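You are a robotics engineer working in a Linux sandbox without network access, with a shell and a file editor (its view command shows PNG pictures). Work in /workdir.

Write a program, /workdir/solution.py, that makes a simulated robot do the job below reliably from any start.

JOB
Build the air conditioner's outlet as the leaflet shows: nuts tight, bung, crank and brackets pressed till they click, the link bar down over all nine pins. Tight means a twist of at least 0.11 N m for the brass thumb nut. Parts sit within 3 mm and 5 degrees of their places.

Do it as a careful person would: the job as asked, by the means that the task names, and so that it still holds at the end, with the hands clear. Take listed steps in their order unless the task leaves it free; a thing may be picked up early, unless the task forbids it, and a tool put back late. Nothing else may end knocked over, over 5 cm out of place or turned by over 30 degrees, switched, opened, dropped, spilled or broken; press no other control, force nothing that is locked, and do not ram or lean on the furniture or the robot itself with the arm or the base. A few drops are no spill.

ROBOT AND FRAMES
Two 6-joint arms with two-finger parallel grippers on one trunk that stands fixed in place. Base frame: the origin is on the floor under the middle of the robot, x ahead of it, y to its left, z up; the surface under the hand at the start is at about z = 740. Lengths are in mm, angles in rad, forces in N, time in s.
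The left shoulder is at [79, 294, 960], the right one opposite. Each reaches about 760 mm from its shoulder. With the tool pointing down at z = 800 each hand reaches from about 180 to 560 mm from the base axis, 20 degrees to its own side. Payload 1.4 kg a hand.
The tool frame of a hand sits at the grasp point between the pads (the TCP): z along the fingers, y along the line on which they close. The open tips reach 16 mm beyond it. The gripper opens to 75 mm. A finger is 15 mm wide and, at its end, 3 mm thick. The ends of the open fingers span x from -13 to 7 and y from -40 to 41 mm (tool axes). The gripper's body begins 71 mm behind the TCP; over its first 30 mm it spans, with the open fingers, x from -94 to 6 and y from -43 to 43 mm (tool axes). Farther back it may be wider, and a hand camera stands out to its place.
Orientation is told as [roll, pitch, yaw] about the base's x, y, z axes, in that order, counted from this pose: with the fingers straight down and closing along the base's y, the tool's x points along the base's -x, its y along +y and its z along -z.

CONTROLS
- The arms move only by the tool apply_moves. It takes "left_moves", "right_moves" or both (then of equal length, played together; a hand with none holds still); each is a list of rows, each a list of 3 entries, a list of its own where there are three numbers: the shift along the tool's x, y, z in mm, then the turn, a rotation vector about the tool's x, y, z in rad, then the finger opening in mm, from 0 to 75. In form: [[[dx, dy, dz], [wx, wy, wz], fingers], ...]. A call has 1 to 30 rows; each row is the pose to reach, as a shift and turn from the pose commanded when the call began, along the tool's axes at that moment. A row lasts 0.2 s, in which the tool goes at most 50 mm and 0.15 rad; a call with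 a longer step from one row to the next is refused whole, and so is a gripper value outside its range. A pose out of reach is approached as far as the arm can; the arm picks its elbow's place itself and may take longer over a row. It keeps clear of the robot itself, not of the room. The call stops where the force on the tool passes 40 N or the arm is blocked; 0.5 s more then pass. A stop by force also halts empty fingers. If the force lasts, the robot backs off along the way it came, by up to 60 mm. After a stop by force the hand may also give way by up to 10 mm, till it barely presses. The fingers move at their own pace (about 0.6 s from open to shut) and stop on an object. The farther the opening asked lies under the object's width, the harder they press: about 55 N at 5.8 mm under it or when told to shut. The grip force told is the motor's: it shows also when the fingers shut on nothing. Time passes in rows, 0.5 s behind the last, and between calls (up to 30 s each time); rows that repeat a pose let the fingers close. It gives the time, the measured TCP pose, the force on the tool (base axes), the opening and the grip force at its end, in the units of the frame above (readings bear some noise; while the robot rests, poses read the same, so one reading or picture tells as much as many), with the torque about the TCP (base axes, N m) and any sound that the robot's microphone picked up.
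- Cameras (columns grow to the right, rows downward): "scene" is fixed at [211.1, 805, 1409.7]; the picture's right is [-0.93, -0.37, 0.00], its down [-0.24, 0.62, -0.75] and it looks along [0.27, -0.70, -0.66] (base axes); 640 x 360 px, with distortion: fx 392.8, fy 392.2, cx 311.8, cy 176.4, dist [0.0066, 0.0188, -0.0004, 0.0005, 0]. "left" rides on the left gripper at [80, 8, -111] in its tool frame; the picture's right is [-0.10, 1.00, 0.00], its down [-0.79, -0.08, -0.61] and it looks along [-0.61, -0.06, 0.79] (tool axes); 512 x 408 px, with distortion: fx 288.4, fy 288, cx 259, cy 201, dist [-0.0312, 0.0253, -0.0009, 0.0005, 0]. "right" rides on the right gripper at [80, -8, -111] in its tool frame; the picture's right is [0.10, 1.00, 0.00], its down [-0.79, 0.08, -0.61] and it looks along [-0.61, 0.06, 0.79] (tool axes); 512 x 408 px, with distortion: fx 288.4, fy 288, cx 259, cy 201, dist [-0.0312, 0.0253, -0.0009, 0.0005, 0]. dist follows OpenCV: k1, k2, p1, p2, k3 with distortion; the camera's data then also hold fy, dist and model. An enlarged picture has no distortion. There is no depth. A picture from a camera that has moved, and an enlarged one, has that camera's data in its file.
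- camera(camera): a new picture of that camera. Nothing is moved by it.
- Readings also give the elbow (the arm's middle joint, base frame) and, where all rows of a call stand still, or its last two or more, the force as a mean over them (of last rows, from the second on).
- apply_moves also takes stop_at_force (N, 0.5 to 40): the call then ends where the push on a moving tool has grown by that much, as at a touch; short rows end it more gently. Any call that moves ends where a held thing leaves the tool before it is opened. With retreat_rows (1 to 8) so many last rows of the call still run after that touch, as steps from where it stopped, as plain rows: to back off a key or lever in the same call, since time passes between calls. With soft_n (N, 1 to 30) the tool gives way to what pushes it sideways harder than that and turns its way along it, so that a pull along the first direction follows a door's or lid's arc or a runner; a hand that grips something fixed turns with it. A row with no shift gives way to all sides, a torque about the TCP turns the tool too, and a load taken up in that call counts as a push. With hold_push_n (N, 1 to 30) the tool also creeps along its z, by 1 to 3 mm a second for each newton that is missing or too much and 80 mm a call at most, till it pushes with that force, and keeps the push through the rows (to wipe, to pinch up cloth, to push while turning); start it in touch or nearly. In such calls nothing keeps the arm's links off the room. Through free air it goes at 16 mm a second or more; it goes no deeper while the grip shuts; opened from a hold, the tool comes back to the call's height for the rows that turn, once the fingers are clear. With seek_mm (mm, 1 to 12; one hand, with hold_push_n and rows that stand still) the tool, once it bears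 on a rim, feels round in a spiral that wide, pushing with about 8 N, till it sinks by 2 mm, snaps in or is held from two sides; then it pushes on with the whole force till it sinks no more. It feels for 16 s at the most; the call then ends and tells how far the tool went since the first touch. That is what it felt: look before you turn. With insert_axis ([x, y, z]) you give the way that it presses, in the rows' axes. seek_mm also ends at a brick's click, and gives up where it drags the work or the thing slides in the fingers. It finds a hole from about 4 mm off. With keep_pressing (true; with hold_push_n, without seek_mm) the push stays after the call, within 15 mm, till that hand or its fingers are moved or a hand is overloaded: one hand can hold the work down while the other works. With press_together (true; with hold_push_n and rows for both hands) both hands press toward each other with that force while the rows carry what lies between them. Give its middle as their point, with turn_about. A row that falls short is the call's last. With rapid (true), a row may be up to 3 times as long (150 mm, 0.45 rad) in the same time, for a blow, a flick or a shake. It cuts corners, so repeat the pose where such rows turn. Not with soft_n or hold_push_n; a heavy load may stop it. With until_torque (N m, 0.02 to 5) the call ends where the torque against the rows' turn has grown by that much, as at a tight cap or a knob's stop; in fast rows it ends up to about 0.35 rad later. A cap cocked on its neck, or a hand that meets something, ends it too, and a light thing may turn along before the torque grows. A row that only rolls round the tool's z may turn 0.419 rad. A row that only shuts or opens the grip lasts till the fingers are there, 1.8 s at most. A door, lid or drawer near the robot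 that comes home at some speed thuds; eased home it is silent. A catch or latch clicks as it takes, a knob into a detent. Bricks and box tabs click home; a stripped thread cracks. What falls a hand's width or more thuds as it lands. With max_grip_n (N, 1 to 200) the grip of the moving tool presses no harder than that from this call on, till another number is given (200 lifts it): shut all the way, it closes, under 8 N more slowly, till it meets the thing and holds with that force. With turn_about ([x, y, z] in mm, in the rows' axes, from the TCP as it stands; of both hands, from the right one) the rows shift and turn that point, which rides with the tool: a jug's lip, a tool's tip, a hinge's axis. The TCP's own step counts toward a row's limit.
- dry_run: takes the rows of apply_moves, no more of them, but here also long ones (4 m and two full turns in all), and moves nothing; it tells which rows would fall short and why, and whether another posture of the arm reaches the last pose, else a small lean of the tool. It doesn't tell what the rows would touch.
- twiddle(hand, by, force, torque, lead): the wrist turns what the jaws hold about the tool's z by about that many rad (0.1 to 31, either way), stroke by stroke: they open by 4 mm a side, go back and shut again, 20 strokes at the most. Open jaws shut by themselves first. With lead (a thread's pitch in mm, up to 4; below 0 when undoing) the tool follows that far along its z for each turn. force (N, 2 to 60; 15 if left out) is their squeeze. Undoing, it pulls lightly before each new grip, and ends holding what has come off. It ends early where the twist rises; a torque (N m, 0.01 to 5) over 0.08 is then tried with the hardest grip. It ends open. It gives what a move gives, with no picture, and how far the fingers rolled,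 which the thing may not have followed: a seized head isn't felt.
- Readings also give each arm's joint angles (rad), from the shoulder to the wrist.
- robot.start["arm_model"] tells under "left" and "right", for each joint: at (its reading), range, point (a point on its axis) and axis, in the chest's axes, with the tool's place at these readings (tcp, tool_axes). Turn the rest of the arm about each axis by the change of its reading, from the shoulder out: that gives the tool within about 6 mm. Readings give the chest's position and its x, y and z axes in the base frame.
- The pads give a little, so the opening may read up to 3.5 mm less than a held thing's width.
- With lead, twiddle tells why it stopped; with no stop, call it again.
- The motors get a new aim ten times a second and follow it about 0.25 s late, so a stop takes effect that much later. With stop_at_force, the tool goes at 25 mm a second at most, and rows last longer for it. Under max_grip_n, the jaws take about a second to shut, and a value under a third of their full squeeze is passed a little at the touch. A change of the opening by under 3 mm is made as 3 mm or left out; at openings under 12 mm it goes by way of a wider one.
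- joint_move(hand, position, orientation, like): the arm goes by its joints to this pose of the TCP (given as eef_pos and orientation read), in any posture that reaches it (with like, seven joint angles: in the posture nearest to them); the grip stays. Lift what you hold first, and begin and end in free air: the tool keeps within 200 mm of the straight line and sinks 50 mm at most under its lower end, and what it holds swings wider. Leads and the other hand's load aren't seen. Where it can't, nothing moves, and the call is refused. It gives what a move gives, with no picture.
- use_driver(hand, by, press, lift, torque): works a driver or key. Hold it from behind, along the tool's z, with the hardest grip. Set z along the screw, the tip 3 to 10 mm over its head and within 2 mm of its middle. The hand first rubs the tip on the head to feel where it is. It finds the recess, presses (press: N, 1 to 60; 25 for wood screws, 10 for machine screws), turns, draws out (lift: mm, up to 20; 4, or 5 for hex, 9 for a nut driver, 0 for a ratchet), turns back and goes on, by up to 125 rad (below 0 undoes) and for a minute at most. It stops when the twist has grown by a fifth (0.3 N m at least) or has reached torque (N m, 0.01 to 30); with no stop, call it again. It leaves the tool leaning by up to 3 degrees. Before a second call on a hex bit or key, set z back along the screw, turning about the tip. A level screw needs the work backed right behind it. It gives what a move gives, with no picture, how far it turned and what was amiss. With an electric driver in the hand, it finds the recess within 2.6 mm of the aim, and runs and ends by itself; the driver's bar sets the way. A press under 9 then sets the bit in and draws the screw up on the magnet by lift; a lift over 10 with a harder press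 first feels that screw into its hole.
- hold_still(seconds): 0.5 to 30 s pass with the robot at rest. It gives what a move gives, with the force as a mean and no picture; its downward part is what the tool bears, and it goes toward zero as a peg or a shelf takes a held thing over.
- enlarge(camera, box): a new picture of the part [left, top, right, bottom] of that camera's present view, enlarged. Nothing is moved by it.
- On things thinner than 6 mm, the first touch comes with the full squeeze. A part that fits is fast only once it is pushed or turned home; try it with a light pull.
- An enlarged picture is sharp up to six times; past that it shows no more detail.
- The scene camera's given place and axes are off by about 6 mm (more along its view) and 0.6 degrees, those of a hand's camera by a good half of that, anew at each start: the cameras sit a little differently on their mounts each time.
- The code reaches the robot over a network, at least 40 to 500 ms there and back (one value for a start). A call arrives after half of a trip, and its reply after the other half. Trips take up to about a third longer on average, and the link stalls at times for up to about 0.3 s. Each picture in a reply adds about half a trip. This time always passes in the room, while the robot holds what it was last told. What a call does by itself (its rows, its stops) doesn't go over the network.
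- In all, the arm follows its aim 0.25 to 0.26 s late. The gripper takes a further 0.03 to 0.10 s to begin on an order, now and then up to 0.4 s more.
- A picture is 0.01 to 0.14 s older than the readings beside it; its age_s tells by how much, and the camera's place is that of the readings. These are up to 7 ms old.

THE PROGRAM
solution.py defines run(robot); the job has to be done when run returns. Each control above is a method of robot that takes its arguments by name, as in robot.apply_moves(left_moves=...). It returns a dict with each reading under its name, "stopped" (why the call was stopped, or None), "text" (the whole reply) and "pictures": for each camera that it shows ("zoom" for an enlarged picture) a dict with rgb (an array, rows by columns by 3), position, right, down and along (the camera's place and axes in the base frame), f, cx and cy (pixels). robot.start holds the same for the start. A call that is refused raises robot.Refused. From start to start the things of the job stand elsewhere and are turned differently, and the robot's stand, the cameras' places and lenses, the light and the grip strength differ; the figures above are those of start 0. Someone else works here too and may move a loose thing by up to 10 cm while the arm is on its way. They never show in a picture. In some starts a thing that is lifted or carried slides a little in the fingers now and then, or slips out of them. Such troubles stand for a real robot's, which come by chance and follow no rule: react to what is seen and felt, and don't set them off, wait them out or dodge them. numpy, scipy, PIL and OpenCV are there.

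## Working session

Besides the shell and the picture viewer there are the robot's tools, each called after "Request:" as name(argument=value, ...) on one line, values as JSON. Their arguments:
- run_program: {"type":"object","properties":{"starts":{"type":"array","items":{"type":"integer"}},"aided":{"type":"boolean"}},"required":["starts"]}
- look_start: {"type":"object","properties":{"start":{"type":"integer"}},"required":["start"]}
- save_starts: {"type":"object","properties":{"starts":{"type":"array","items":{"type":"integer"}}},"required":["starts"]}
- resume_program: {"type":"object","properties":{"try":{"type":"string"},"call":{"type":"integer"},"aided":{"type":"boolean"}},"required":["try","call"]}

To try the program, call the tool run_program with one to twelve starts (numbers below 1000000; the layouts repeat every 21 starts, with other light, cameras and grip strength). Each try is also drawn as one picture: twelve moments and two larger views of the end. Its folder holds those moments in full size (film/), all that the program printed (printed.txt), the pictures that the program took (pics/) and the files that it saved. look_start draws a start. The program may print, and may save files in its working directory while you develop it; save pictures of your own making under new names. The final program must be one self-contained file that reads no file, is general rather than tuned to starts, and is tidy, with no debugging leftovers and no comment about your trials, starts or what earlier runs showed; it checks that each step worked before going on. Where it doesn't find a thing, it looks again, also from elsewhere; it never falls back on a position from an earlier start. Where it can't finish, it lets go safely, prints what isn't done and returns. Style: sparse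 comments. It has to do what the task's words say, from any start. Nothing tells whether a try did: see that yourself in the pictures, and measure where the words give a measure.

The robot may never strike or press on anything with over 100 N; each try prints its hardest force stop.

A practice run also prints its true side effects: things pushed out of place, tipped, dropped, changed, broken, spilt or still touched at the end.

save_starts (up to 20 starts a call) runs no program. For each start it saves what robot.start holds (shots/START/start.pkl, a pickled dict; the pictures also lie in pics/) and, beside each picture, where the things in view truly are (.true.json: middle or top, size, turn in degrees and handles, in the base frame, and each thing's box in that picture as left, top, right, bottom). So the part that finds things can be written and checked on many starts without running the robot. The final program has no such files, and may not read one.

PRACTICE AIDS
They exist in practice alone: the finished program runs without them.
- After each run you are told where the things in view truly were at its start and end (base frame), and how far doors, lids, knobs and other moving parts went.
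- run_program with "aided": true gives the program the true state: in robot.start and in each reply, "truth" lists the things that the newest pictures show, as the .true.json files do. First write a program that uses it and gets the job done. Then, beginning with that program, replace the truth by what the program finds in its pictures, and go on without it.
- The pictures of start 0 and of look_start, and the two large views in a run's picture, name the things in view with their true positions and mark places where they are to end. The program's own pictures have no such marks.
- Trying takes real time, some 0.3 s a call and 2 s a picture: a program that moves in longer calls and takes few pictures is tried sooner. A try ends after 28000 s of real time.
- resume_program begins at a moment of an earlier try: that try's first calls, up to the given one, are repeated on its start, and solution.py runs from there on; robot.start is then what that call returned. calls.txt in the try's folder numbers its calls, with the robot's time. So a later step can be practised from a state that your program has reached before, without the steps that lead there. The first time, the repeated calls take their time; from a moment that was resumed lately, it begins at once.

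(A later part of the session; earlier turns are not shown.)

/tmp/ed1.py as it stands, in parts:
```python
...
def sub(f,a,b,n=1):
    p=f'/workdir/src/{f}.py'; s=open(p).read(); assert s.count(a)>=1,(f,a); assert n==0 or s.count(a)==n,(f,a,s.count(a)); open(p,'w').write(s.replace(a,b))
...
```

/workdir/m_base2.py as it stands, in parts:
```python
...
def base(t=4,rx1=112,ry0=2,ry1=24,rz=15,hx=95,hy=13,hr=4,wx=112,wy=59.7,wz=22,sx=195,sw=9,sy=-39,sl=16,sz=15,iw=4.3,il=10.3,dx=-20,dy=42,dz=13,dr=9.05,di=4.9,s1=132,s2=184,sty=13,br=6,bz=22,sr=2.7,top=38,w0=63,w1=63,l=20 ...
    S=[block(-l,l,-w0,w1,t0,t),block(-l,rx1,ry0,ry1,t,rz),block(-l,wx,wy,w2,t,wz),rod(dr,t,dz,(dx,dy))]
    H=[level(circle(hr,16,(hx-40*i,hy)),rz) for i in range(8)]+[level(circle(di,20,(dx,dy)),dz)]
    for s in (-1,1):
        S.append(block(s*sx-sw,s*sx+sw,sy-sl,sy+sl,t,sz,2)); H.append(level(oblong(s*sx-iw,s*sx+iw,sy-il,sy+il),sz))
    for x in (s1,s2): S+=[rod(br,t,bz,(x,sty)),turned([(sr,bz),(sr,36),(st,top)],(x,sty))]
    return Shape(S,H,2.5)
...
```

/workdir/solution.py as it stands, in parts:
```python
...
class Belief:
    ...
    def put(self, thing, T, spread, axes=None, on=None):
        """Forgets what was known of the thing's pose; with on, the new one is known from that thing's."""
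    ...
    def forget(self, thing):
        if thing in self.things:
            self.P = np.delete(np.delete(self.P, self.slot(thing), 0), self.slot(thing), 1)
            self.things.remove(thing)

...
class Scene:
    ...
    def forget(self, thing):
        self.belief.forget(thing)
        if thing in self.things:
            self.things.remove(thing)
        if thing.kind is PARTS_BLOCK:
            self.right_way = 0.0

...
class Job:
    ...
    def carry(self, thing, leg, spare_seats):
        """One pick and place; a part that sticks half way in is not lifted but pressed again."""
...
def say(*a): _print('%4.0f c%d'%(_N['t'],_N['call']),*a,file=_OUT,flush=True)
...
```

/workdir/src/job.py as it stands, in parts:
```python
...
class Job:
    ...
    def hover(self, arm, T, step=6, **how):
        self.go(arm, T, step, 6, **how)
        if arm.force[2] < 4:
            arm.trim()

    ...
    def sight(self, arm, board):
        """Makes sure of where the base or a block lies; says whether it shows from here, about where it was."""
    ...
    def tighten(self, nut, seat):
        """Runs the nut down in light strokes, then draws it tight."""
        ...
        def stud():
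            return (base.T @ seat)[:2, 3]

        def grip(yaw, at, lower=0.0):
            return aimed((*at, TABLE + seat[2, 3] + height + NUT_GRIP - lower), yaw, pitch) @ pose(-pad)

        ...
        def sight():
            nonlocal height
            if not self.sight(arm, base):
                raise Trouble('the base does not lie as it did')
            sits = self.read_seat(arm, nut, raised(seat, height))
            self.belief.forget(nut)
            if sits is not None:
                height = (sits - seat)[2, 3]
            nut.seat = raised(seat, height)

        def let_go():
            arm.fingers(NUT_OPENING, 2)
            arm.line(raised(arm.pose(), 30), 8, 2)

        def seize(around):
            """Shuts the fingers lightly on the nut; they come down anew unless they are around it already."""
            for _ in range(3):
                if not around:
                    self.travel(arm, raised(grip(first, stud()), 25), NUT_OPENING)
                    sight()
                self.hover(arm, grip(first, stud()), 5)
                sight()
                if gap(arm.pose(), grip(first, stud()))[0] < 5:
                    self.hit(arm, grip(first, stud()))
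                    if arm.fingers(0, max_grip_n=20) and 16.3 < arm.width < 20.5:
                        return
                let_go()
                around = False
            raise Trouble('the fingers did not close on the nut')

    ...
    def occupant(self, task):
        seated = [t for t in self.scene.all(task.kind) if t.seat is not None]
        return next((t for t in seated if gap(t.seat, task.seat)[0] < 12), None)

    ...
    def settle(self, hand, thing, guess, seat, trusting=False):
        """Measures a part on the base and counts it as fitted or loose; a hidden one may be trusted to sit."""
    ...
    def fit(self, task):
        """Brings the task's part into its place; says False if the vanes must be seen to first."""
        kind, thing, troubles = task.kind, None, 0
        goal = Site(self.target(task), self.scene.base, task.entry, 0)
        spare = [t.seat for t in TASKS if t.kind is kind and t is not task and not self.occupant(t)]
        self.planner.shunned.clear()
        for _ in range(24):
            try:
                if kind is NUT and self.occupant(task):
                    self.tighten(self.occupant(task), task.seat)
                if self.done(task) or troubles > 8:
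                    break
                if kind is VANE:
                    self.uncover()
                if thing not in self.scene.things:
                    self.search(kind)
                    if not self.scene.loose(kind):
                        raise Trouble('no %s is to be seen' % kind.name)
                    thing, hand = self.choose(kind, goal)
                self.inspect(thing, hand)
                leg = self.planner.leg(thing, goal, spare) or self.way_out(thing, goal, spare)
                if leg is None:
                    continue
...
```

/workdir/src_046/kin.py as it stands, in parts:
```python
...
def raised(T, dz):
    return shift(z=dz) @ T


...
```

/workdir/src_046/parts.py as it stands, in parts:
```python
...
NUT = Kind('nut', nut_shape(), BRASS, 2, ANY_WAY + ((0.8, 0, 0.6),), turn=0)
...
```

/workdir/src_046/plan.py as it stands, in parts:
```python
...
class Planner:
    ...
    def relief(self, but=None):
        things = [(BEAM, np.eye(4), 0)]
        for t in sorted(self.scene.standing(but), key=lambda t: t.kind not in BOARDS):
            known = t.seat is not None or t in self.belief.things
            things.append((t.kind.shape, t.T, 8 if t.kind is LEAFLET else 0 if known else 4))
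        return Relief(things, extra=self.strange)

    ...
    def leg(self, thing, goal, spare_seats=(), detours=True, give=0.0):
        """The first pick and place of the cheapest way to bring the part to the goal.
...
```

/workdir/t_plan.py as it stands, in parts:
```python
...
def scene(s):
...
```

```bash
cd /workdir; awk 'NR>330 && NR<=530' src/job.py; cat src/arm.py
```

```text
        view = arm.look(np.vstack([surroundings(thing.kind, T, 14) for T in (arm.pose() @ thing.T, goal)]), 3.5)
        if anchor:
            self.spot(view, anchor, (2, 2, 0, 0, 0, 0.5))
        self.check_load(arm, view, touched)

    def place(self, arm, site, onto):
        """Lowers the held part onto the site, or into it."""
        thing, kind, entry = arm.held, arm.held.kind, site.entry
        seated = site.anchor is self.scene.base
        clicks = seated and kind in CLICKING
        last = SNAP_TRAVEL[kind] if clicks else LEFT_AT[kind] - 0.7 if seated else 0.3
        nudge = np.zeros(2)

        def goal(rise=0.0, aside=0.0):
            return shift(*nudge + aside) @ self.planner.world(site) @ shift(z=rise) @ onto

        def aim(*how):
            return goal(*how) @ inv(thing.T)

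        def possible():
            return self.planner.possible(arm, aim(0 if clicks else last, -nudge), 1.3 if clicks else 3.5)

        def depth():
            """How far the part has gone in, and how it lies beside the hole."""
            with self.belief.trial():
                self.belief.loosen(site.anchor, (2, 2, 3, 1, 1, 1), goal()[:3, 3])
                self.watch(arm, site.anchor, goal(), True)
                T = arm.pose() @ thing.T
                return entry - misfit(kind, T, goal())[1], (T - goal())[:2, 3] + nudge

        def arrive():
            for _ in range(2):
                if not possible():
                    raise Trouble('the %s does not get to its place as it is held' % kind.name)
                self.travel(arm, raised(aim(), entry + 25))
                if not site.anchor or self.sight(arm, site.anchor):
                    return
            raise Trouble('the %s does not lie as it did' % site.anchor.kind.name)

        arrive()
        self.watch(arm, site.anchor, goal())
        if not entry:
            self.hover(arm, raised(aim(), 8), 8)
            self.watch(arm, site.anchor, goal())
            return arm.line(raised(aim(), -0.7), 1.5, 3)
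        presses = 0
        for tries, (along, aside) in enumerate(NUDGES):
            if presses == 3 or not possible():
                break
            ray = unit((goal() - aim() @ self.belief.mount(arm.hand))[:2, 3])
            across = vec(-ray[1], ray[0])
            nudge = (0.5 - along if kind is BUNG else along) * ray + aside * across
            for _ in range(3):
                command = arm.aim(aim(entry + 3))
                self.hover(arm, aim(entry + 3))
                self.watch(arm, site.anchor, goal(), tries > 0)
                if gap(command, arm.aim(aim(entry + 3)))[0] < 1.5 and misfit(kind, arm.pose() @ thing.T, goal())[0] < 2:
                    break
            if tries:
                arm.play([arm.aim(aim(entry + rise, aside)) for aside, rise in SPIRAL])
            dip = 5 if kind in SMALL else 8
            arm.line(aim(entry - dip), 1.5, 3)
            sunk, beside = depth()
            # The bung only enters its hole under a push, so it must be seen to stand right over it.
            centred = np.linalg.norm(beside - nudge) < 2.5 and abs(beside @ across) < 0.5 + 0.15 * tries
            inside = sunk > 3 or clicks and kind is BUNG and sunk > 0.3 and centred
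            if not inside and sunk > 1.2:
                arm.line(aim(entry - dip - 2.5), 1.5, 3)
                inside = depth()[0] > max(3.5, sunk + 1.2)
            if inside:
                arm.line(aim(last), 2, 3)
                if not clicks or self.press(arm) or depth()[0] > 3.2:
                    return
                presses += 1
            self.go(arm, aim(entry + 6), 3)
            self.hover(arm, arm.spun(aim(entry + 12), 0.006), 3)
            if not self.sight(arm, site.anchor):
                arrive()
        raise Trouble('the %s does not go in' % kind.name)

    @staticmethod
    def press(arm):
        thing = arm.held
        thing.fast = arm.press((arm.pose() @ thing.T)[:3, 3], 35, SNAP_TRAVEL[thing.kind] + 1)
        return thing.fast

    def leave(self, arm, leg):
        thing, site = arm.held, leg.site
        self.place(arm, site, leg.onto)
        self.release(arm, leg.last_clear)
        thing.lodged = site.entry > 0
        if thing.lodged:
            T = self.planner.world(site)
            self.belief.put(thing, T @ leg.onto, (0.5, 0.5, 0.4, 0.4, 0.4, 2), T, site.anchor)

    def put_down(self, arm, leg, home, spare_seats):
        """Leaves the held part in a safe place, or else on what lies under it."""
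        for refuge in self.planner.refuges(arm, leg, home, spare_seats):
            with contextlib.suppress(Trouble):
                return self.leave(arm, refuge)
            if not arm.held:
                return
        self.lower(arm, leg.first_clear)

    def lower(self, arm, clear):
        relief, T = self.planner.relief(), arm.pose()
        height = min(relief.over(apply(T @ arm.held.T, arm.held.kind.shape.points), 0),
                     relief.room(T[None], arm.width)[0])
        arm.line(raised(T, -max(height, 0)), 4, 3)
        self.release(arm, clear)

    def carry(self, thing, leg, spare_seats):
        """One pick and place; a part that sticks half way in is not lifted but pressed again."""
        arm, home = self.use(leg.hand), self.planner.home(thing)
        x, y, z = (thing.T - self.planner.world(leg.site))[:3, 3]
        clicks = thing.kind in CLICKING and leg.site.anchor is self.scene.base
        sticks = clicks and math.hypot(x, y) < 3 and z < leg.site.entry - 2.5
        try:
            self.grasp(arm, thing, leg)
            if sticks:
                self.press(arm)
                self.release(arm, leg.first_clear)
            else:
                self.lift(arm, leg)
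                self.leave(arm, leg)
        except Trouble:
            self.planner.shun(leg)
            if arm.held:
                self.put_down(arm, leg, home, spare_seats)
            raise

    def drag(self, thing):
        """Sets a fingertip on the thing and draws it over the table, if there is a way to."""
        plan = self.planner.pull(thing, self.planner.shifts(thing))
        if plan is None:
            return False
        hand, opening, T, stroke = plan
        arm, touch = self.use(hand), inv(thing.T) @ T
        arm.fingers(opening)
        self.travel(arm, raised(T, 25))
        for rise in (10, 3):
            self.scene.see(arm.look(surroundings(thing.kind, thing.T, 15), 4), thing)
            self.hover(arm, raised(thing.T @ touch, rise))
        T = raised(thing.T @ touch, -6)
        if arm.line(T, 2, 4):
            arm.line(pose(stroke) @ T, 3, 4)
        arm.line(raised(arm.pose(), 30), 5, 2)
        self.lost[thing.kind].append(thing.middle() + stroke / 2)
        self.scene.forget(thing)
        return True

    def slide(self, far):
        """Takes hold of the base and slides it that much nearer, if there is a way to."""
        base, plan = self.scene.base, self.planner.haul(far)
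        if plan is None:
            return False
        hand, G, width = plan
        arm, opening = self.use(hand), self.planner.opening(base, base.T @ G, width)
        arm.fingers(opening)
        self.travel(arm, raised(base.T @ G, 45))
        for rise in (18, 0):
            if not self.sight(arm, base):
                raise Trouble('the base does not lie as it did')
            self.hover(arm, raised(base.T @ G, rise))
        self.hit(arm, base.T @ G)
        arm.fingers(0, max_grip_n=200)
        goal = T = shift(-far) @ base.T @ G
        for _ in range(3 * (abs(arm.width - width) < 4)):
            if not arm.line(T, 3, 4) or gap(goal, arm.pose())[0] < 2.5:
                break
            T = shift(*np.clip(goal - arm.pose(), -8, 8)[:2, 3]) @ T
        if abs(arm.width - width) < 4:
            self.belief.put(base, shift(*(arm.pose() - base.T @ G)[:2, 3]) @ base.T, (5, 5, 0.2, 0.05, 0.05, 3))
        arm.line(arm.pose(), 3, 3)
        arm.fingers(opening, 2)
        arm.line(raised(arm.pose(), 45), 6, 2)
        self.sight(arm, base)
        self.survey(doubted=(RACK, BAR, LOUVRE))
        return True

    def make_room(self):
        """The base is best moved while it is still bare; the rack that it pushes along must stay near its place."""
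        nearest = max((rack.T[0, 3] + RACK.high[1] + BASE.high[1] - 40 for rack in self.scene.all(RACK)), default=0)
        for spare in (32, 0, 0, 0):
            with going_on():
                far = min(self.planner.late_shortfall(spare) + 8, self.scene.base.T[0, 3] - nearest)
                if far <= 8 or not self.slide(far):
                    return

    def way_out(self, thing, goal, spare_seats):
        """Where no usual grip serves: the leg of a rougher one, or None once base or part has been drawn nearer."""
        far = self.planner.shortfall(thing, goal)
        if far and self.slide(far + 8):
            return None
        leg = thing.kind in SMALL and self.planner.rough_leg(thing)
        if not leg and self.drag(thing):
            return None
        leg = leg or self.planner.leg(thing, goal, spare_seats, give=6.0)
        if leg is None:
            self.survey(doubted=(RACK, VANE_BLOCK, PARTS_BLOCK))


# ---------------------------------------------------------------- one arm

STIFFNESS = vec(300, 420, 380, 14, 13, 10.2)
SCATTER = np.diag((vec(0.6, 0.6, 0.9, 0.25, 0.25, 0.25) * MM_DEG) ** 2)
PLAY, NEAR_ENOUGH = 0.0025, 0.0007


class Arm:
    """Moves one hand to true poses and takes its pictures.

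    The first joint has play: read and sent tell where its link stands, and its motor is led by that much."""

    def __init__(self, robot, hand, belief):
        self.robot, self.hand, self.belief = robot, hand, belief
        self.clicked = self.dropped = False
        self.link = read_joints(hand, robot.start)[0]
        self.note(robot.start)
        self.sent, self.lead, self.doubt = self.read, self.ahead, 2 * SCATTER
        self.opening = 75.0
        self.held = None

    def note(self, reply):
        self.reply = reply
        self.clicked |= 'snap' in reply['text']
        self.dropped |= 'left the tool' in reply['text']
        read, self.q = read_pose(self.hand, reply), read_joints(self.hand, reply)
        motor = joints(self.hand, read)[0]
        self.q[0] = self.link = np.clip(self.link, motor - PLAY, motor + PLAY)
        self.ahead = motor - self.link
        self.read = self.spun(read, -self.ahead)
        self.width = reply[self.hand + '_opening']
        self.force = vec(*reply[self.hand + '_force'])

    def spun(self, T, angle):
        return about(root(self.hand), vec(0, 0, 0, 0, 0, angle)) @ T

    def pose(self):
        return self.read @ self.belief.error(self.hand, self.q)

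    def aim(self, T):
        """The pose to command so that the hand truly comes to T."""
        q = self.q
        for _ in range(4):
            R = T @ inv(self.belief.error(self.hand, q))
            q = joints(self.hand, R)
        return forward(self.hand, q)

    def play(self, poses, opening=None, **how):
        """Commands these poses, a row each; says whether the hand got through them."""
        if opening is not None:
            self.opening = float(min(max(opening, 0), 75))
        poses = [T for A, B in zip([self.sent] + poses, poses) for T in between(A, B, 45, 0.14)]
        for chunk in (poses[i:i + 30] for i in range(0, len(poses), 30)):
            origin, steps, link = self.spun(self.sent, self.lead), [], self.link
            self.lead = 0.0
            for T, turn in zip(chunk, joints(self.hand, np.array(chunk))[:, 0]):
                if abs(turn - link) > NEAR_ENOUGH:
                    if (turn - link) * self.lead < 0:
                        self.link = link
                    self.lead, link = math.copysign(PLAY, turn - link), turn
                steps.append(log(inv(origin) @ self.spun(T, self.lead)))
            for a, b in zip(steps, steps[1:]):
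                turn = np.linalg.norm(b[3:])
                if turn > 2 and a[3:] @ b[3:] < 0:
                    b[3:] *= 1 - 2 * math.pi / turn
            rows = [[s[:3].tolist(), s[3:].tolist(), self.opening] for s in steps]
            self.note(self.robot.apply_moves(**{self.hand + '_moves': rows}, **how))
            if self.reply['stopped'] or 'out of reach' in self.reply['text']:
                self.sent, self.lead, self.doubt = self.read, self.ahead, 4 * SCATTER
                return not self.reply['stopped'] and gap(self.read, chunk[-1])[0] < 3
            J = carried(np.eye(3), self.sent[:3, 3], chunk[-1][:3, 3])
            self.sent, self.doubt = chunk[-1], J @ self.doubt @ J.T + 0.02 * SCATTER
        return True

    def trim(self):
        """Rows count from the last command, which isn't told; a hand at rest in free air shows it."""
        read = self.spun(self.read, self.ahead - self.lead)
        miss = np.concatenate([(read - self.sent)[:3, 3], log(read @ inv(self.sent))[3:]])
        if miss @ np.linalg.solve(self.doubt + SCATTER, miss) > 50:
            self.doubt = self.doubt + np.outer(miss, miss)
        gain = self.doubt @ np.linalg.inv(self.doubt + SCATTER)
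        self.sent = about(self.sent[:3, 3], gain @ miss) @ self.sent
        self.doubt = self.doubt - gain @ self.doubt

    def stir(self, T, rows):
        """Rows that barely move: the motors close in on their aim only while it changes."""
        return [raised(T, 0.1 * (i % 2)) for i in range(rows, 0, -1)][1:] + [T] if rows else []

    def line(self, T, step=25.0, stir=0, opening=None, **how):
        B = self.aim(T)
        return self.play(between(self.sent, B, step, step / 150) + self.stir(B, stir), opening, **how)

    def swing(self, qs, stir=0, opening=None):
        """Goes by the joints through the postures qs."""
        poses, qa = [], joints(self.hand, self.sent)
        for qb in qs:
            tenths = [forward(self.hand, q) for q in np.linspace(qa, qb, 11)]
            far, turn = np.max([gap(a, b) for a, b in zip(tenths, tenths[1:])], 0)
            n = int(max(far / 4.0, turn / 0.0135)) + 1
            poses += [forward(self.hand, qa + (qb - qa) * (i + 1) / n) for i in range(n)]
            qa = qb
        return not poses or self.play(poses + self.stir(poses[-1], stir), opening)

    def fingers(self, opening, rows=1, **how):
        return self.play([self.sent] * rows, opening, **how)

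    def leverage(self, q, point):
        """The joints' torques for a push of one newton straight down at the point."""
        _, points, axes = joint_lines(self.hand, q)
        return -np.cross(axes, point - points)[:, 2] / 1000

    def press(self, point, most, travel):
        """Pushes straight down at the point, ever harder, till a snap is heard. Joints and links give
        way aslant, so each joint is led on by as much as it will yield."""
        rest, flex = self.sent, self.belief.flex(self.hand)
        torque = self.leverage(joints(self.hand, rest), point)
        local = apply(inv(self.pose()), point)
        drive, sunk, push = 0.0, 0.0, max(self.force[2], 0)

        def lean(wanted):
            nonlocal drive, push
            drive += 0.6 * (wanted - push)
            ok = self.swing([joints(self.hand, raised(rest, -sunk)) + torque * (drive / STIFFNESS + wanted * flex)])
            push = max(self.force[2], 0)
            return ok

        for _ in range(30):
            if self.clicked or push > most or not lean(min(push + 6, most + 2)):
                break
            true = forward(self.hand, joints(self.hand, self.read) - torque * push * flex)
            sunk = np.clip(apply(rest, local)[2] - apply(true, local)[2], 0, travel)
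        if not self.reply['stopped']:
            for _ in range(6):
                if push > 3.5:
                    lean(max(push - 15, 0) * 0.8)
        return self.clicked

    def sees(self, p):
        local = apply(inv(self.pose() @ self.belief.mount(self.hand)), p)
        return 60 < local[2] < 260 and (np.abs(local[:2]) < vec(0.65, 0.5) * local[2]).all()

    def look(self, points=None, most=5.0):
        """A picture; with points, one enlarged as far as they all stay in it."""
        zoom = 1.0
        if points is not None:
            local = apply(inv(self.pose() @ self.belief.mount(self.hand)), points)
            uv = np.clip(local[:, :2] / np.maximum(local[:, 2:], 20) * self.lens[0] + self.lens[1], 0, self.lens[2])
            zoom = min(most, (self.lens[2] / (np.ptp(uv, axis=0) + 1)).min())
        if zoom < 1.25:
            picture = self.robot.camera(camera=self.hand)['pictures'][self.hand]
        else:
            half = self.lens[2] / 2 / zoom
            middle = np.clip((uv.min(0) + uv.max(0)) / 2, half, self.lens[2] - half)
            box = np.concatenate([middle - half, middle + half]).tolist()
            picture = self.robot.enlarge(camera=self.hand, box=box)['pictures']['zoom']
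        view = View(picture, self.belief.mount(self.hand))
        view.hand, view.q, view.read, view.opening, view.load = self.hand, self.q, self.read, self.width, self.held
        view.blocked = silhouette(gripper_solids(self.width), view, np.eye(4), 2 + zoom)
        self.belief.move_to(self.hand, self.q)
        view.T = self.belief.camera(view)
        return view

    @property
    def lens(self):
        picture = self.robot.start['pictures'][self.hand]
        return picture['f'], vec(picture['cx'], picture['cy']), vec(*picture['rgb'].shape[1::-1])
```

```bash
cd /workdir; for d in runs/04[0-6]_start* runs/03[5-9]_start*; do s=${d##*start}; if [ $((s%21)) -eq 2 ]; then echo == $d; grep -E "turn \{|stroke|passed its limit|PRINT" $d/out.txt 2>/dev/null | cut -c1-150 | head -24; fi; done; echo; grep -E "turn \{|stroke" runs/046_start171/out.txt | cut -c1-150 | head -24; cat src/dbg.py | grep -n "turn" 
```

```text
== runs/043_start149
 167 c67 PRINT stopped: <lambda>() got an unexpected keyword argument 'doubted'
 167 c67 PRINT not done: bung
 167 c67 PRINT not done: motor
 167 c67 PRINT not done: nut
 167 c67 PRINT not done: nut
 167 c67 PRINT not done: crank
 167 c67 PRINT not done: vane
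 167 c67 PRINT not done: vane
 167 c67 PRINT not done: vane
 167 c67 PRINT not done: vane
 167 c67 PRINT not done: vane
 167 c67 PRINT not done: vane
 167 c67 PRINT not done: vane
 167 c67 PRINT not done: vane
 167 c67 PRINT not done: link bar
 167 c67 PRINT not done: bracket
 167 c67 PRINT not done: bracket
 167 c67 PRINT not done: louvre
== runs/046_start170
 367 c186 PRINT again: the nut is not where it seemed to be
 404 c214  stroke ('right', 35, array([ 1. ,  0. , 12.5]), np.float64(80.0), np.float64(-45.0))
 431 c227    turn {'until_torque': 0.09} True 18 F [-6.4 -3.3 15.5] M [-0.09, 0.16, 0.09] w 19.2 17.2 yaw-49
 464 c252     ! r F [ 0.9  1.  -3.8] M [0.02, 0.02, 0.0] z787.1 w 29.1 stopped in row 5 (right hand): the force on the tool passed its limit at 40 N (
 464 c252 PRINT again: the fingers did not close on the nut
 464 c252  stroke ('right', 45, array([ 1. ,  0. , 12.5]), np.float64(75.0), np.float64(-40.0))
 488 c265    turn {'until_torque': 0.09} True 17 F [-6.7 -5.  -1. ] M [0.01, -0.02, 0.07] w 4.2 20.0 yaw-40
 536 c297 PRINT again: the fingers did not close on the nut
 536 c297  stroke ('right', 35, array([ 1. ,  0. , 12.5]), np.float64(75.0), np.float64(-40.0))
 556 c310     ! r F [ 7.4  0.7 -1.5] M [0.0, 0.01, -0.02] z785.1 w 29.1 stopped in row 2 (right hand): the force on the tool passed its limit at 40 N 
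 596 c337 PRINT again: the fingers did not close on the nut
 596 c337  stroke ('right', 45, array([ 1. ,  0. , 12.5]), np.float64(80.0), np.float64(-45.0))
 649 c372 PRINT again: the fingers did not close on the nut
 649 c372  stroke ('right', 40, array([ 1. ,  0. , 12.5]), np.float64(80.0), np.float64(-45.0))
 709 c413 PRINT again: the fingers did not close on the nut
 709 c413  stroke ('right', 40, array([ 1. ,  0. , 12.5]), np.float64(75.0), np.float64(-40.0))
 764 c450 PRINT again: the fingers did not close on the nut
 764 c450  stroke ('right', 40, array([ 1. ,  0. , 12.5]), np.float64(80.0), np.float64(-45.0))
 810 c483 PRINT again: the fingers did not close on the nut
 810 c483  stroke ('right', 35, array([ 1. ,  0. , 12.5]), np.float64(75.0), np.float64(-40.0))
 860 c518 PRINT again: the fingers did not close on the nut
 860 c518  stroke ('right', 40, array([ 1. ,  0. , 12.5]), np.float64(80.0), np.float64(-45.0))
 911 c553 PRINT again: the fingers did not close on the nut
 911 c553  stroke ('right', 45, array([ 1. ,  0. , 12.5]), np.float64(80.0), np.float64(-45.0))
== runs/035_start107
 495 c252 PRINT again: the nut does not lie as it did
 499 c254 PRINT again: the nut is not where it seemed to be
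 535 c282  stroke ('right', 35, array([ 1. ,  0. , 12.5]), np.float64(80.0), np.float64(-45.0))
 556 c292    turn {'until_torque': 0.09} True 18 F [-3.9 -1.1  8.2] M [-0.19, 0.21, 0.07] w 18.7 16.1 yaw-48
 579 c303    turn {'until_torque': 0.09} True 18 F [-8.3 -3.6  7.7] M [-0.07, 0.07, 0.09] w 18.2 16.3 yaw-47
 598 c311    turn {'until_torque': 0.09} True 18 F [-10.7  -7.   -1. ] M [-0.08, -0.14, -0.01] w 18.0 16.8 yaw-45
 617 c320    turn {'until_torque': 0.09} True 18 F [-8.2 -5.2 -3.3] M [-0.1, -0.16, 0.01] w 18.0 17.4 yaw-45
 636 c329    turn {'until_torque': 0.09} True 18 F [-5.2 -2.  13.4] M [-0.07, 0.19, 0.1] w 18.0 16.8 yaw-47
 660 c340    turn {'until_torque': 0.09} True 18 F [-7.4 -2.2 10.1] M [-0.03, 0.18, 0.1] w 18.0 16.6 yaw-47
 676 c347    turn {'until_torque': 0.09} True 18 F [-9.7 -4.7 -1. ] M [-0.01, -0.14, 0.01] w 18.0 15.8 yaw-46
 702 c363    turn {'until_torque': 0.09} True 18 F [-4.7 -0.3 12.2] M [-0.12, 0.16, 0.12] w 18.4 16.5 yaw-47
 722 c372    turn {'until_torque': 0.09} True 18 F [ 8.8  4.6 -0.3] M [-0.03, -0.12, -0.07] w 18.0 17.0 yaw-45
 745 c383    turn {'until_torque': 0.09} True 18 F [-12.4  -5.8  -2.1] M [-0.06, -0.13, -0.01] w 18.0 16.0 yaw-45
 762 c391    turn {'until_torque': 0.09} True 18 F [-5.4 -1.3 10. ] M [-0.05, 0.18, 0.11] w 18.2 15.2 yaw-47
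 781 c400    turn {'until_torque': 0.09} True 18 F [-7.6 -0.8 10.2] M [-0.21, 0.19, 0.06] w 18.0 16.2 yaw-48
 799 c408    turn {'until_torque': 0.09} True 18 F [-6.6 -2.2  9.6] M [-0.03, 0.2, 0.11] w 18.1 16.8 yaw-47
 820 c418    turn {'until_torque': 0.09} True 18 F [-6.9 -1.8 12.1] M [-0.11, 0.15, 0.1] w 18.4 16.6 yaw-48
 842 c428    turn {'until_torque': 0.09} True 18 F [-7.6 -5.4  1.5] M [-0.08, -0.1, 0.03] w 17.9 16.7 yaw-46
 864 c438    turn {'until_torque': 0.09} True 18 F [-5.7 -1.3 12.2] M [-0.1, 0.21, 0.13] w 18.0 17.1 yaw-48
 882 c448    turn {'until_torque': 0.09} False 18 F [-5.9 -1.5 -0.7] M [0.02, -0.07, -0.03] w 18.5 15.7 yaw52
 890 c451    turn {'until_torque': 0.18} False 9 F [-1.9 -1.9  3.2] M [0.21, 0.01, 0.13] w 17.8 56.3 yaw44
 939 c488  stroke ('right', 35, array([ 1. ,  0. , 12.5]), np.float64(85.0), np.float64(-55.0))
 966 c500    turn {'until_torque': 0.09} True 20 F [-6.3 -3.9  5.3] M [0.02, 0.13, 0.08] w 17.9 16.7 yaw-56
 996 c517    turn {'until_torque': 0.09} True 20 F [-10.8  -5.7   0.4] M [0.02, -0.1, 0.09] w 17.9 17.1 yaw-55
== runs/038_start128
 427 c228  stroke ('right', 40, array([ 1. ,  0. , 12.5]), np.float64(85.0), np.float64(-50.0))
 463 c250    turn {'until_torque': 0.09} True 20 F [-4.8  0.3 13.7] M [-0.16, 0.25, 0.1] w 18.1 17.0 yaw-55
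 508 c275    turn {'until_torque': 0.09} True 20 F [-6.7 -5.1  0.7] M [-0.01, -0.03, 0.06] w 17.9 16.3 yaw-51
 528 c283    turn {'until_torque': 0.09} True 20 F [ 8.7  5.2 -3.4] M [0.11, 0.12, 0.08] w 18.1 17.2 yaw-49
 552 c294    turn {'until_torque': 0.09} True 20 F [-7.3 -3.9  1.5] M [0.05, 0.07, 0.04] w 17.9 16.2 yaw-51
 568 c301    turn {'until_torque': 0.09} True 20 F [-8.2 -5.5 -0.5] M [-0.11, -0.07, -0.03] w 17.9 16.8 yaw-51
 586 c309    turn {'until_torque': 0.09} True 20 F [-9.5 -5.7 -1.6] M [0.12, -0.11, 0.06] w 18.1 16.9 yaw-49
 608 c318    turn {'until_torque': 0.09} True 20 F [-7.5 -5.  -2.5] M [-0.08, -0.14, 0.04] w 17.9 16.7 yaw-50
 628 c326    turn {'until_torque': 0.09} True 20 F [-9.  -4.7 -0.9] M [-0.08, -0.09, 0.04] w 17.9 16.5 yaw-49
 646 c334    turn {'until_torque': 0.09} True 20 F [-7.1 -3.3  2.7] M [-0.03, -0.08, 0.06] w 17.9 15.9 yaw-50
 669 c344    turn {'until_torque': 0.09} True 20 F [-7.2 -4.6  0. ] M [0.03, -0.1, 0.1] w 17.9 15.9 yaw-50
 688 c353    turn {'until_torque': 0.09} True 20 F [-9.6 -6.5 -1.7] M [0.03, -0.13, 0.04] w 17.9 16.3 yaw-49
 706 c361    turn {'until_torque': 0.09} True 20 F [-8.4 -5.3  2.3] M [0.08, -0.05, 0.06] w 17.9 16.0 yaw-50
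 725 c369    turn {'until_torque': 0.09} True 20 F [-6.9 -3.   3. ] M [0.05, -0.05, 0.07] w 17.9 16.2 yaw-51
 743 c377    turn {'until_torque': 0.09} True 20 F [-7.3 -4.5  0.8] M [0.04, -0.08, 0.04] w 17.9 16.4 yaw-51
 767 c388    turn {'until_torque': 0.09} True 20 F [-8.2 -4.3  1. ] M [0.05, -0.05, 0.06] w 17.9 16.3 yaw-50
 791 c399    turn {'until_torque': 0.09} True 20 F [3.3 2.7 0.9] M [0.06, 0.09, 0.04] w 17.9 16.1 yaw-50
 806 c407    turn {'until_torque': 0.09} False 20 F [-5.  -1.4 -1.3] M [-0.02, -0.13, -0.07] w 18.1 17.5 yaw44
 811 c410    turn {'until_torque': 0.18} False 9 F [-1.1 -1.8  2.1] M [0.12, -0.1, 0.01] w 17.7 57.0 yaw40
 867 c450  stroke ('right', 30, array([ 1. ,  0. , 12.5]), np.float64(90.0), np.float64(-65.0))
 882 c458     ! r F [ 9.2  1.2 -0.8] M [-0.04, 0.04, 0.0] z781.8 w 29.4 stopped in row 5 (right hand): the force on the tool passed its limit at 40 N 
 882 c458 PRINT again: the arm was stopped
 882 c458  stroke ('right', 30, array([ 1. ,  0. , 12.5]), np.float64(80.0), np.float64(-55.0))
 911 c477    turn {'until_torque': 0.09} True 20 F [-8.6 -5.1 -1.3] M [0.05, -0.09, 0.03] w 18.2 17.0 yaw-54
== runs/039_start128
2352 c70     ! r F [12.1  0.2 -4.9] M [-0.02, 0.04, 0.0] z763.7 w 30.2 stopped in row 2 (right hand): the force on the tool passed its limit at 40 N (

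 424 c221  stroke ('right', 10, array([ 1. ,  0. , 12.5]), np.float64(102.5), np.float64(-77.5))
 448 c232    turn {'until_torque': 0.09} True 26 F [-4.6 -1.3  0.5] M [0.02, 0.0, 0.05] w 18.1 16.8 yaw-77
 468 c239    turn {'until_torque': 0.09} True 26 F [1.9 0.9 0.7] M [0.01, 0.01, 0.0] w 18.1 16.3 yaw-77
 490 c247    turn {'until_torque': 0.09} True 26 F [-9.3 -1.8 -1.6] M [0.09, -0.17, 0.1] w 18.1 17.0 yaw-77
 511 c254    turn {'until_torque': 0.09} True 26 F [9.6 2.1 0.7] M [-0.08, 0.16, 0.04] w 17.8 16.9 yaw-77
 531 c261    turn {'until_torque': 0.09} True 26 F [ 9.4  3.1 -0.4] M [-0.06, 0.14, 0.05] w 18.1 16.0 yaw-77
 552 c269    turn {'until_torque': 0.09} True 26 F [6.7 1.7 0.3] M [-0.05, 0.04, 0.03] w 18.1 16.4 yaw-77
 574 c277    turn {'until_torque': 0.09} True 26 F [-8.8 -1.5  0.8] M [0.09, -0.13, 0.04] w 17.8 17.1 yaw-77
 597 c285    turn {'until_torque': 0.09} True 26 F [ 4.5  1.8 -0.6] M [-0.03, 0.01, 0.04] w 18.1 16.8 yaw-77
 618 c292    turn {'until_torque': 0.09} True 26 F [-9.  -2.3 -0.9] M [-0.04, -0.16, 0.05] w 17.8 16.3 yaw-77
 639 c300    turn {'until_torque': 0.09} True 26 F [6.9 3.4 0.8] M [-0.01, 0.19, 0.04] w 17.8 16.2 yaw-77
 659 c307    turn {'until_torque': 0.09} True 26 F [-0.8  0.  -0.8] M [0.03, -0.06, 0.03] w 17.8 17.2 yaw-77
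 679 c314    turn {'until_torque': 0.09} True 26 F [-2.3 -0.1  0.5] M [0.04, 0.06, 0.04] w 17.8 17.1 yaw-77
 701 c325    turn {'until_torque': 0.09} False 26 F [3.  0.2 0. ] M [-0.01, 0.04, -0.1] w 18.1 15.9 yaw95
 707 c328    turn {'until_torque': 0.18} False 9 F [-1.6 -0.5  3.3] M [0.04, -0.21, -0.03] w 17.6 54.4 yaw92
 808 c382  stroke ('right', 5, array([0. , 0. , 8.5]), np.float64(95.0), np.float64(-85.0))
 834 c391    turn {'until_torque': 0.09} True 26 F [4.2 0.5 0.6] M [-0.07, -0.11, 0.07] w 18.1 16.6 yaw-85
 862 c402    turn {'until_torque': 0.09} True 26 F [7.2 0.8 0.8] M [-0.02, 0.17, 0.03] w 18.1 16.7 yaw-85
 889 c413    turn {'until_torque': 0.09} True 26 F [9.  2.  0.2] M [-0.04, 0.13, 0.04] w 18.1 16.8 yaw-84
 915 c423    turn {'until_torque': 0.09} True 26 F [ 2.3  0.8 -1.6] M [0.06, -0.03, 0.08] w 18.1 16.2 yaw-85
 936 c431    turn {'until_torque': 0.09} True 26 F [7.1 0.6 0.4] M [-0.07, 0.12, 0.05] w 18.1 16.7 yaw-85
 965 c442    turn {'until_torque': 0.09} True 26 F [7.4 1.  2.6] M [-0.08, 0.07, 0.08] w 18.1 16.4 yaw-85
 992 c453    turn {'until_torque': 0.09} True 26 F [ 6.8  1.8 -0.6] M [0.05, 0.06, 0.04] w 18.1 15.8 yaw-84
1012 c460    turn {'until_torque': 0.09} True 26 F [-3.7  0.3  0.3] M [-0.05, -0.18, 0.07] w 18.1 16.7 yaw-85
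11:def _p(T): return '%s y%.0f t%.0f'%(T[:3,3],heading(T)/DEG,tilt(T)/DEG)
18:        return r
37:    if _N.get('quiet') or least==0: return
44:_wrap(Scene,'turn_round',None,lambda r,S,v,b:say('    way %.2f'%S.right_way,_p(b.T)))
58:_wrap(Job,'turn_back',lambda *a:say(' turn_back'))
72:    r=_misfit(k,T,g); say('   misfit',np.array(r)); return r
76:    if 'until_torque' in how: say('   turn',how,r,len(poses),'F',a.force,'M',a.reply[a.hand+'_ft_torque'],'w',a.width,a.reply[a.hand+'_grip_force'],'yaw%.0f'%(heading(a.pose()@DOWN)/DEG))
77:    return r
98:    return r
```

```bash
cd /workdir; grep -n "def stroke" -A42 src/plan.py; cat runs/046_start170/printed.txt | tail -5 | cut -c1-200
```

```text
443:    def stroke(self, nut, centre):
444-        """The hand, pitch, pad point and the two yaws of the longest clockwise stroke about centre."""
445-        relief, yaws, best = self.relief(nut), np.arange(-360, 360, 5), (0, None)
446-        for hand in [h for h in SIDE if shoulder_distance(h, centre) < 760]:
447-            for pitch in range(0, 51, 5):
448-                for pad, extra in PADS:
449-                    Ts = np.array([aimed(centre, yaw, pitch) @ pose(-vec(*pad)) for yaw in yaws[:72]])
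450-                    ok = self.reach(hand, Ts, 25) > 0.07
451-                    ok[ok] = relief.room(Ts[ok], NUT_OPENING) > 0
452-                    edges = np.flatnonzero(np.diff(np.concatenate([[0], ok, ok, [0]]))).reshape(-1, 2)
453-                    for first, end in edges:
454-                        worth = min(yaws[end - 1] - yaws[first], 180) - 1.5 * pitch - 30 * extra + 200
455-                        if worth > best[0] and end - first > 5:
456-                            middle, half = (yaws[end - 1] + yaws[first]) / 2, min(yaws[end - 1] - yaws[first], 180) / 2
457-                            best = worth, (hand, pitch, vec(*pad), middle + half, middle - half)
458-        return best[1]
459-
460-    def clearings(self, relief, radius):
461-        """Flat, free spots before each arm and between them."""
462-        height = relief.height
463-        edge = cv2.dilate(height, disc(1)) > cv2.erode(height, disc(1)) + 0.3
464-        inland = cv2.erode(self.scene.table().astype(np.uint8), disc(36 / CELL)) > 0
465-        fit_for = self.spread(relief, self.scene.bare & inland) & (height == TABLE)
466-        for thing in self.scene.things:
467-            if thing.kind in BOARDS:
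468-                fit_for |= np.abs(height - thing.T[2, 3] - BOARDS[thing.kind]) < 0.4
469-                for x, y, r, _ in HOLLOWS.get(thing.kind, ()):
470-                    i, j = relief.cells(apply(thing.T, (x, y, 0)))
471-                    edge[i - r:i + r, j - r:j + r] = True
472-        free = cv2.distanceTransform((fit_for & ~edge).astype(np.uint8), cv2.DIST_L2, 3)
473-        away = cv2.distanceTransform((height < TABLE + 24).astype(np.uint8), cv2.DIST_L2, 3)
474-        cells = np.argwhere((free > radius)[::4, ::4]) * 4
475-        worth = np.minimum(free, radius + 15)[tuple(cells.T)] + 0.5 * np.minimum(away, 110)[tuple(cells.T)]
476-        spots = []
477-        for wish in [(x, y * s) for x, y in ((330, 300), (450, 300), (330, 70), (450, 70))
478-                     for s in (1, -1)] * bool(len(cells)):
479-            i, j = cells[(worth - 0.4 * np.linalg.norm(cells + relief.low - wish, axis=1)).argmax()]
480-            spot = vec(*(relief.low + (i, j)), height[i, j])
481-            spots += [spot] * all(np.linalg.norm(spot - s) > 40 for s in spots)
482-        return spots
483-
484-    def sites(self, relief, kind, T, spare_seats):
485-        """Where a part that lies at T could be set down to be taken anew."""
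not done: vane
not done: link bar
not done: bracket
not done: bracket
not done: louvre
```

```bash
cd /workdir; python - <<'E'
exec(open('/tmp/ed1.py').read())
sub('job',"""            nut.seat = raised(seat, height)

        def let_go""","""            nut.seat = raised(seat, height)
            return sits is not None

        def let_go""")
sub('job',"""                self.hover(arm, grip(first, stud()), 5)
                sight()
""","""                self.hover(arm, grip(first, stud()), 5)
                shows = sight()
""")
sub('job',"""                let_go()
                around = False
""","""                let_go()
                around = False
                if not shows:
                    break
""")
sub('job',"""                if kind is NUT and self.occupant(task):
                    self.tighten(self.occupant(task), task.seat)
""","""                if kind is NUT and self.occupant(task):
                    thing, hand = self.occupant(task), self.busy[0]
                    if turned:
                        self.settle(hand, thing, thing.seat, task.seat)
                    turned = True
                    self.tighten(thing, task.seat)
""")
sub('job',"""        kind, thing, troubles = task.kind, None, 0
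""","""        kind, thing, troubles, turned = task.kind, None, 0, False
""")
E
diff src_046/job.py src/job.py; cat mk.sh build.sh; sed -n 1,30p src/dbg.py; grep -n "ONLY" -B3 -A22 src/dbg.py | sed -n 1,70p; grep -n "def missing" -A8 src/scene.py; grep -n "def loose" -A6 src/scene.py; grep -n "def forget" -A8 src/scene.py
```

```text
562a563
>             return sits is not None
575c576
<                 sight()
---
>                 shows = sight()
581a583,584
>                 if not shows:
>                     break
674c677
<         kind, thing, troubles = task.kind, None, 0
---
>         kind, thing, troubles, turned = task.kind, None, 0, False
681c684,688
<                     self.tighten(self.occupant(task), task.seat)
---
>                     thing, hand = self.occupant(task), self.busy[0]
>                     if turned:
>                         self.settle(hand, thing, thing.seat, task.seat)
>                     turned = True
>                     self.tighten(thing, task.seat)
#!/bin/bash
# ./mk.sh "{start:[steps]}"  -> debug build
python - "$1" <<'P'
import pickle,sys
only=eval(sys.argv[1] or '{}')
tab=[(pickle.load(open(f'/workdir/shots/{s%21}/start.pkl','rb')),v) for s,v in only.items()]
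tab=[(st['left_eef_pos']+st['right_eef_pos'],v) for st,v in tab]
src=''.join(open(f'/workdir/src/{f}.py').read() for f in ('kin see parts belief arm scene plan job dbg '+__import__('os').environ.get('X','')).split())
if tab: src+=f"\ndef ONLY(st):\n    d,v=min(((np.abs(np.array(p)-(list(st['left_eef_pos'])+list(st['right_eef_pos']))).max(),v) for p,v in {tab}),key=lambda x:x[0])\n    return v if d<12 else None\n"
open('/workdir/solution.py','w').write(src)
P
python -m pyflakes solution.py 2>/dev/null; python -c "import ast;ast.parse(open('/workdir/solution.py').read())"
#!/bin/bash
cd /workdir/src; cat $(for f in "$@"; do echo $f.py; done) > ../solution.py


# ---- debug
import time as _time, traceback as _tb, pickle as _pk
np.set_printoptions(precision=1,suppress=True,linewidth=200)
_OUT=open('out.txt','w'); _N=dict(pic=0,t=0,call=0,job=None); _print=print
def say(*a): _print('%4.0f c%d'%(_N['t'],_N['call']),*a,file=_OUT,flush=True)
def print(*a):
    say('PRINT',*a); _print(*a)
    if isinstance(a[-1],Exception) and not isinstance(a[-1],Trouble): say(_tb.format_exc())
def _p(T): return '%s y%.0f t%.0f'%(T[:3,3],heading(T)/DEG,tilt(T)/DEG)
def _wrap(cls,name,before=None,after=None):
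    f=getattr(cls,name)
    def g(*a,**k):
        if before: before(*a,**k)
        r=f(*a,**k)
        if after: after(r,*a,**k)
        return r
    setattr(cls,name,g)
def _note(r,arm,reply):
    _N['t']=reply['time']; _N['call']+=reply is not arm.robot.start
    ex=[l[:150] for l in reply['text'].split('\n') if not l.startswith(('left_','right_','chest','time','left joints','right joints','stops so far','picture','Picture')) and reply is not arm.robot.start]
    if ex or _N.get('press'): say('    !',arm.hand[0],'F',arm.force,'M',np.array(reply[arm.hand+'_ft_torque']).round(2).tolist(),'z%.1f'%arm.pose()[2,3],'w',arm.width,*ex)
_wrap(Arm,'note',None,_note)
class _TimeUp(BaseException): pass
def _look(v,arm,*a,**k):
    _N['pic']+=1; _N['call']+=1; v.n=_N['pic']; v.items=[]
    if v.n>_N.get('limit',900): raise _TimeUp()
_FITS=[]
_wrap(Arm,'look',None,_look)
78-Arm.play=_pl
79-def run(robot):
80-    J=_N['job']=Job(robot)
81:    only=ONLY(robot.start) if 'ONLY' in globals() else None
82-    if only and isinstance(only[0],str): EXPERIMENT(J,only[0]); only=only[1:]
83-    if only:
84-        keep=[id(z) for i in only for z in STEPS[i][1]]; fit0=J.fit; J.fit=lambda t: fit0(t) if id(t.seat) in keep else True; rc=J.recheck; J.recheck=lambda k: rc(k) if {4,5,6}<=set(only) else True; al=J.align; J.align=lambda k: al(k) if {4,5,6}<=set(only) else True
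85-    try: J.run()
86-    except _TimeUp: print('TIME UP')
87-    except Exception: say(_tb.format_exc()); _print(_tb.format_exc()[-300:])
88-    _pk.dump(_FITS,open('fits.pkl','wb')); say('scales',J.belief.x[84:]*100)
89-    say('END cpu%.0f'%_time.process_time())
90-_leg=Planner.leg
91-_wrap(Planner,'shortfall',lambda *a:_N.update(nodump=1),lambda r,*a:(say(' shortfall',r),_N.update(nodump=0)))
92-_wrap(Planner,'pull',None,lambda r,P,t,m:say(' pull',t.kind.name,len(m),r and (r[0],r[1],_p(r[2]),r[3])))
93-_wrap(Job,'drag',lambda *a:_N.update(press=1),lambda *a:_N.update(press=0))
94-_wrap(Job,'search',lambda J,k:J.scene.missing(k) and say(' search',k.name),None)
95-def _lg(P,thing,goal,spare=(),detours=True,give=0):
96-    r=_leg(P,thing,goal,spare,detours,give)
97-    if r is None and detours and not _N.get('nodump'): _pk.dump((P.belief.x,[(t.kind.name,t.T,t.seat,t is thing) for t in P.scene.things],P.scene.bare,P.scene.strange,P.scene.outline,goal.T),open('nogrip%d.pkl'%_N['call'],'wb'))
98-    return r
99-Planner.leg=_lg
83:    def missing(self, kind):
84-        return len(self.all(kind)) < kind.count
85-
86-    def wanted(self, kind):
87-        """Dark patches may pass for vanes, so a few more than there are can be taken in."""
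88-        return len(self.all(kind)) < kind.count + 3 * (kind is VANE and bool(self.loose(kind)))
89-
90-    def forget(self, thing):
91-        self.belief.forget(thing)
80:    def loose(self, kind):
81-        return [t for t in self.all(kind) if t.seat is None and not t.held]
82-
83-    def missing(self, kind):
84-        return len(self.all(kind)) < kind.count
85-
86-    def wanted(self, kind):
90:    def forget(self, thing):
91-        self.belief.forget(thing)
92-        if thing in self.things:
93-            self.things.remove(thing)
94-        if thing.kind is PARTS_BLOCK:
95-            self.right_way = 0.0
96-
97-    def standing(self, but=None):
98-        for thing in self.things:
```

```bash
cd /workdir; ./mk.sh ""; cat >> solution.py <<'E'

def ONLY(st): return [1,2]
_t0=Job.tighten
def _t(J,nut,seat):
    if not _N.get('injected'):
        _N['injected']=1; say('INJECT')
        keep=nut.seat; nut.seat=None; nut.lodged=True
        J.belief.put(nut,J.scene.base.T@keep,(.5,.5,.5,1,1,1),on=J.scene.base)
        sites=[s for s in J.planner.sites(J.planner.relief(nut),NUT,nut.T,()) if not s.entry]
        legs=[l for l in (J.planner.leg(nut,s,detours=False,give=1.5) for s in sites) if l]
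        J.carry(nut,min(legs,key=lambda l:l.cost),())
        nut.T=J.scene.base.T@keep; nut.seat=keep; nut.lodged=True; J.belief.forget(nut); say('INJECTED')
    return _t0(J,nut,seat)
Job.tighten=_t
E
python -c "import ast;ast.parse(open('/workdir/solution.py').read())"; grep -n "def sites" -A22 src/plan.py
```

```text
484:    def sites(self, relief, kind, T, spare_seats):
485-        """Where a part that lies at T could be set down to be taken anew."""
486-        sites = []
487-        yaws = [rot_z(a * DEG) for a in range(0, 360, 30)]
488-        if kind is VANE:
489-            holes = [(b, shift(x, y, 5)) for b in self.scene.all(VANE_BLOCK) for x, y in VANE_NESTS]
490-            for anchor, at in holes + [(self.scene.base, seat) for seat in spare_seats]:
491-                sites += [Site(at @ yaw, anchor, 10, 0.5) for yaw in yaws]
492-        if kind is BAR and tilt(T) < 5 * DEG and T[2, 3] < TABLE + 25:
493-            sites.append(Site(T @ rot_z(math.pi), None, 0, 1.0))
494-        elif kind is BAR:
495-            sites += [Site(rack.T @ shift(0, y, RACK.high[2]) @ yaw, None, 0, 1.0)
496-                      for rack in self.scene.all(RACK) for y in (-42, 42) for yaw in yaws[::6]]
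497-        if kind is BRACKET:
498-            sites += [Site(shift(115, y, 4.7) @ rot_z(math.pi / 2), b, 10.3, 0.3) for b in self.scene.all(PARTS_BLOCK)
499-                      for y in (-25, 25)]
500-        rests = kind.rests[:{CRANK: 3, BRACKET: 2, MOTOR: 1, BUNG: 2, NUT: 2, VANE: 3}.get(kind, 0)]
501-        if not kind.turn:
502-            # A round part that is let go a little aslant rights itself.
503-            rests = rests + [kind.set_down(rot_y(10 * DEG))]
504-        level = pose(R=upright(kind, T)[:3, :3])
505-        if kind in SMALL and level[2, 2] < 0.7 and all(np.linalg.norm(level[2, :3] - r[2, :3]) > 0.15 for r in rests):
506-            rests = rests + [kind.set_down(level)]
```

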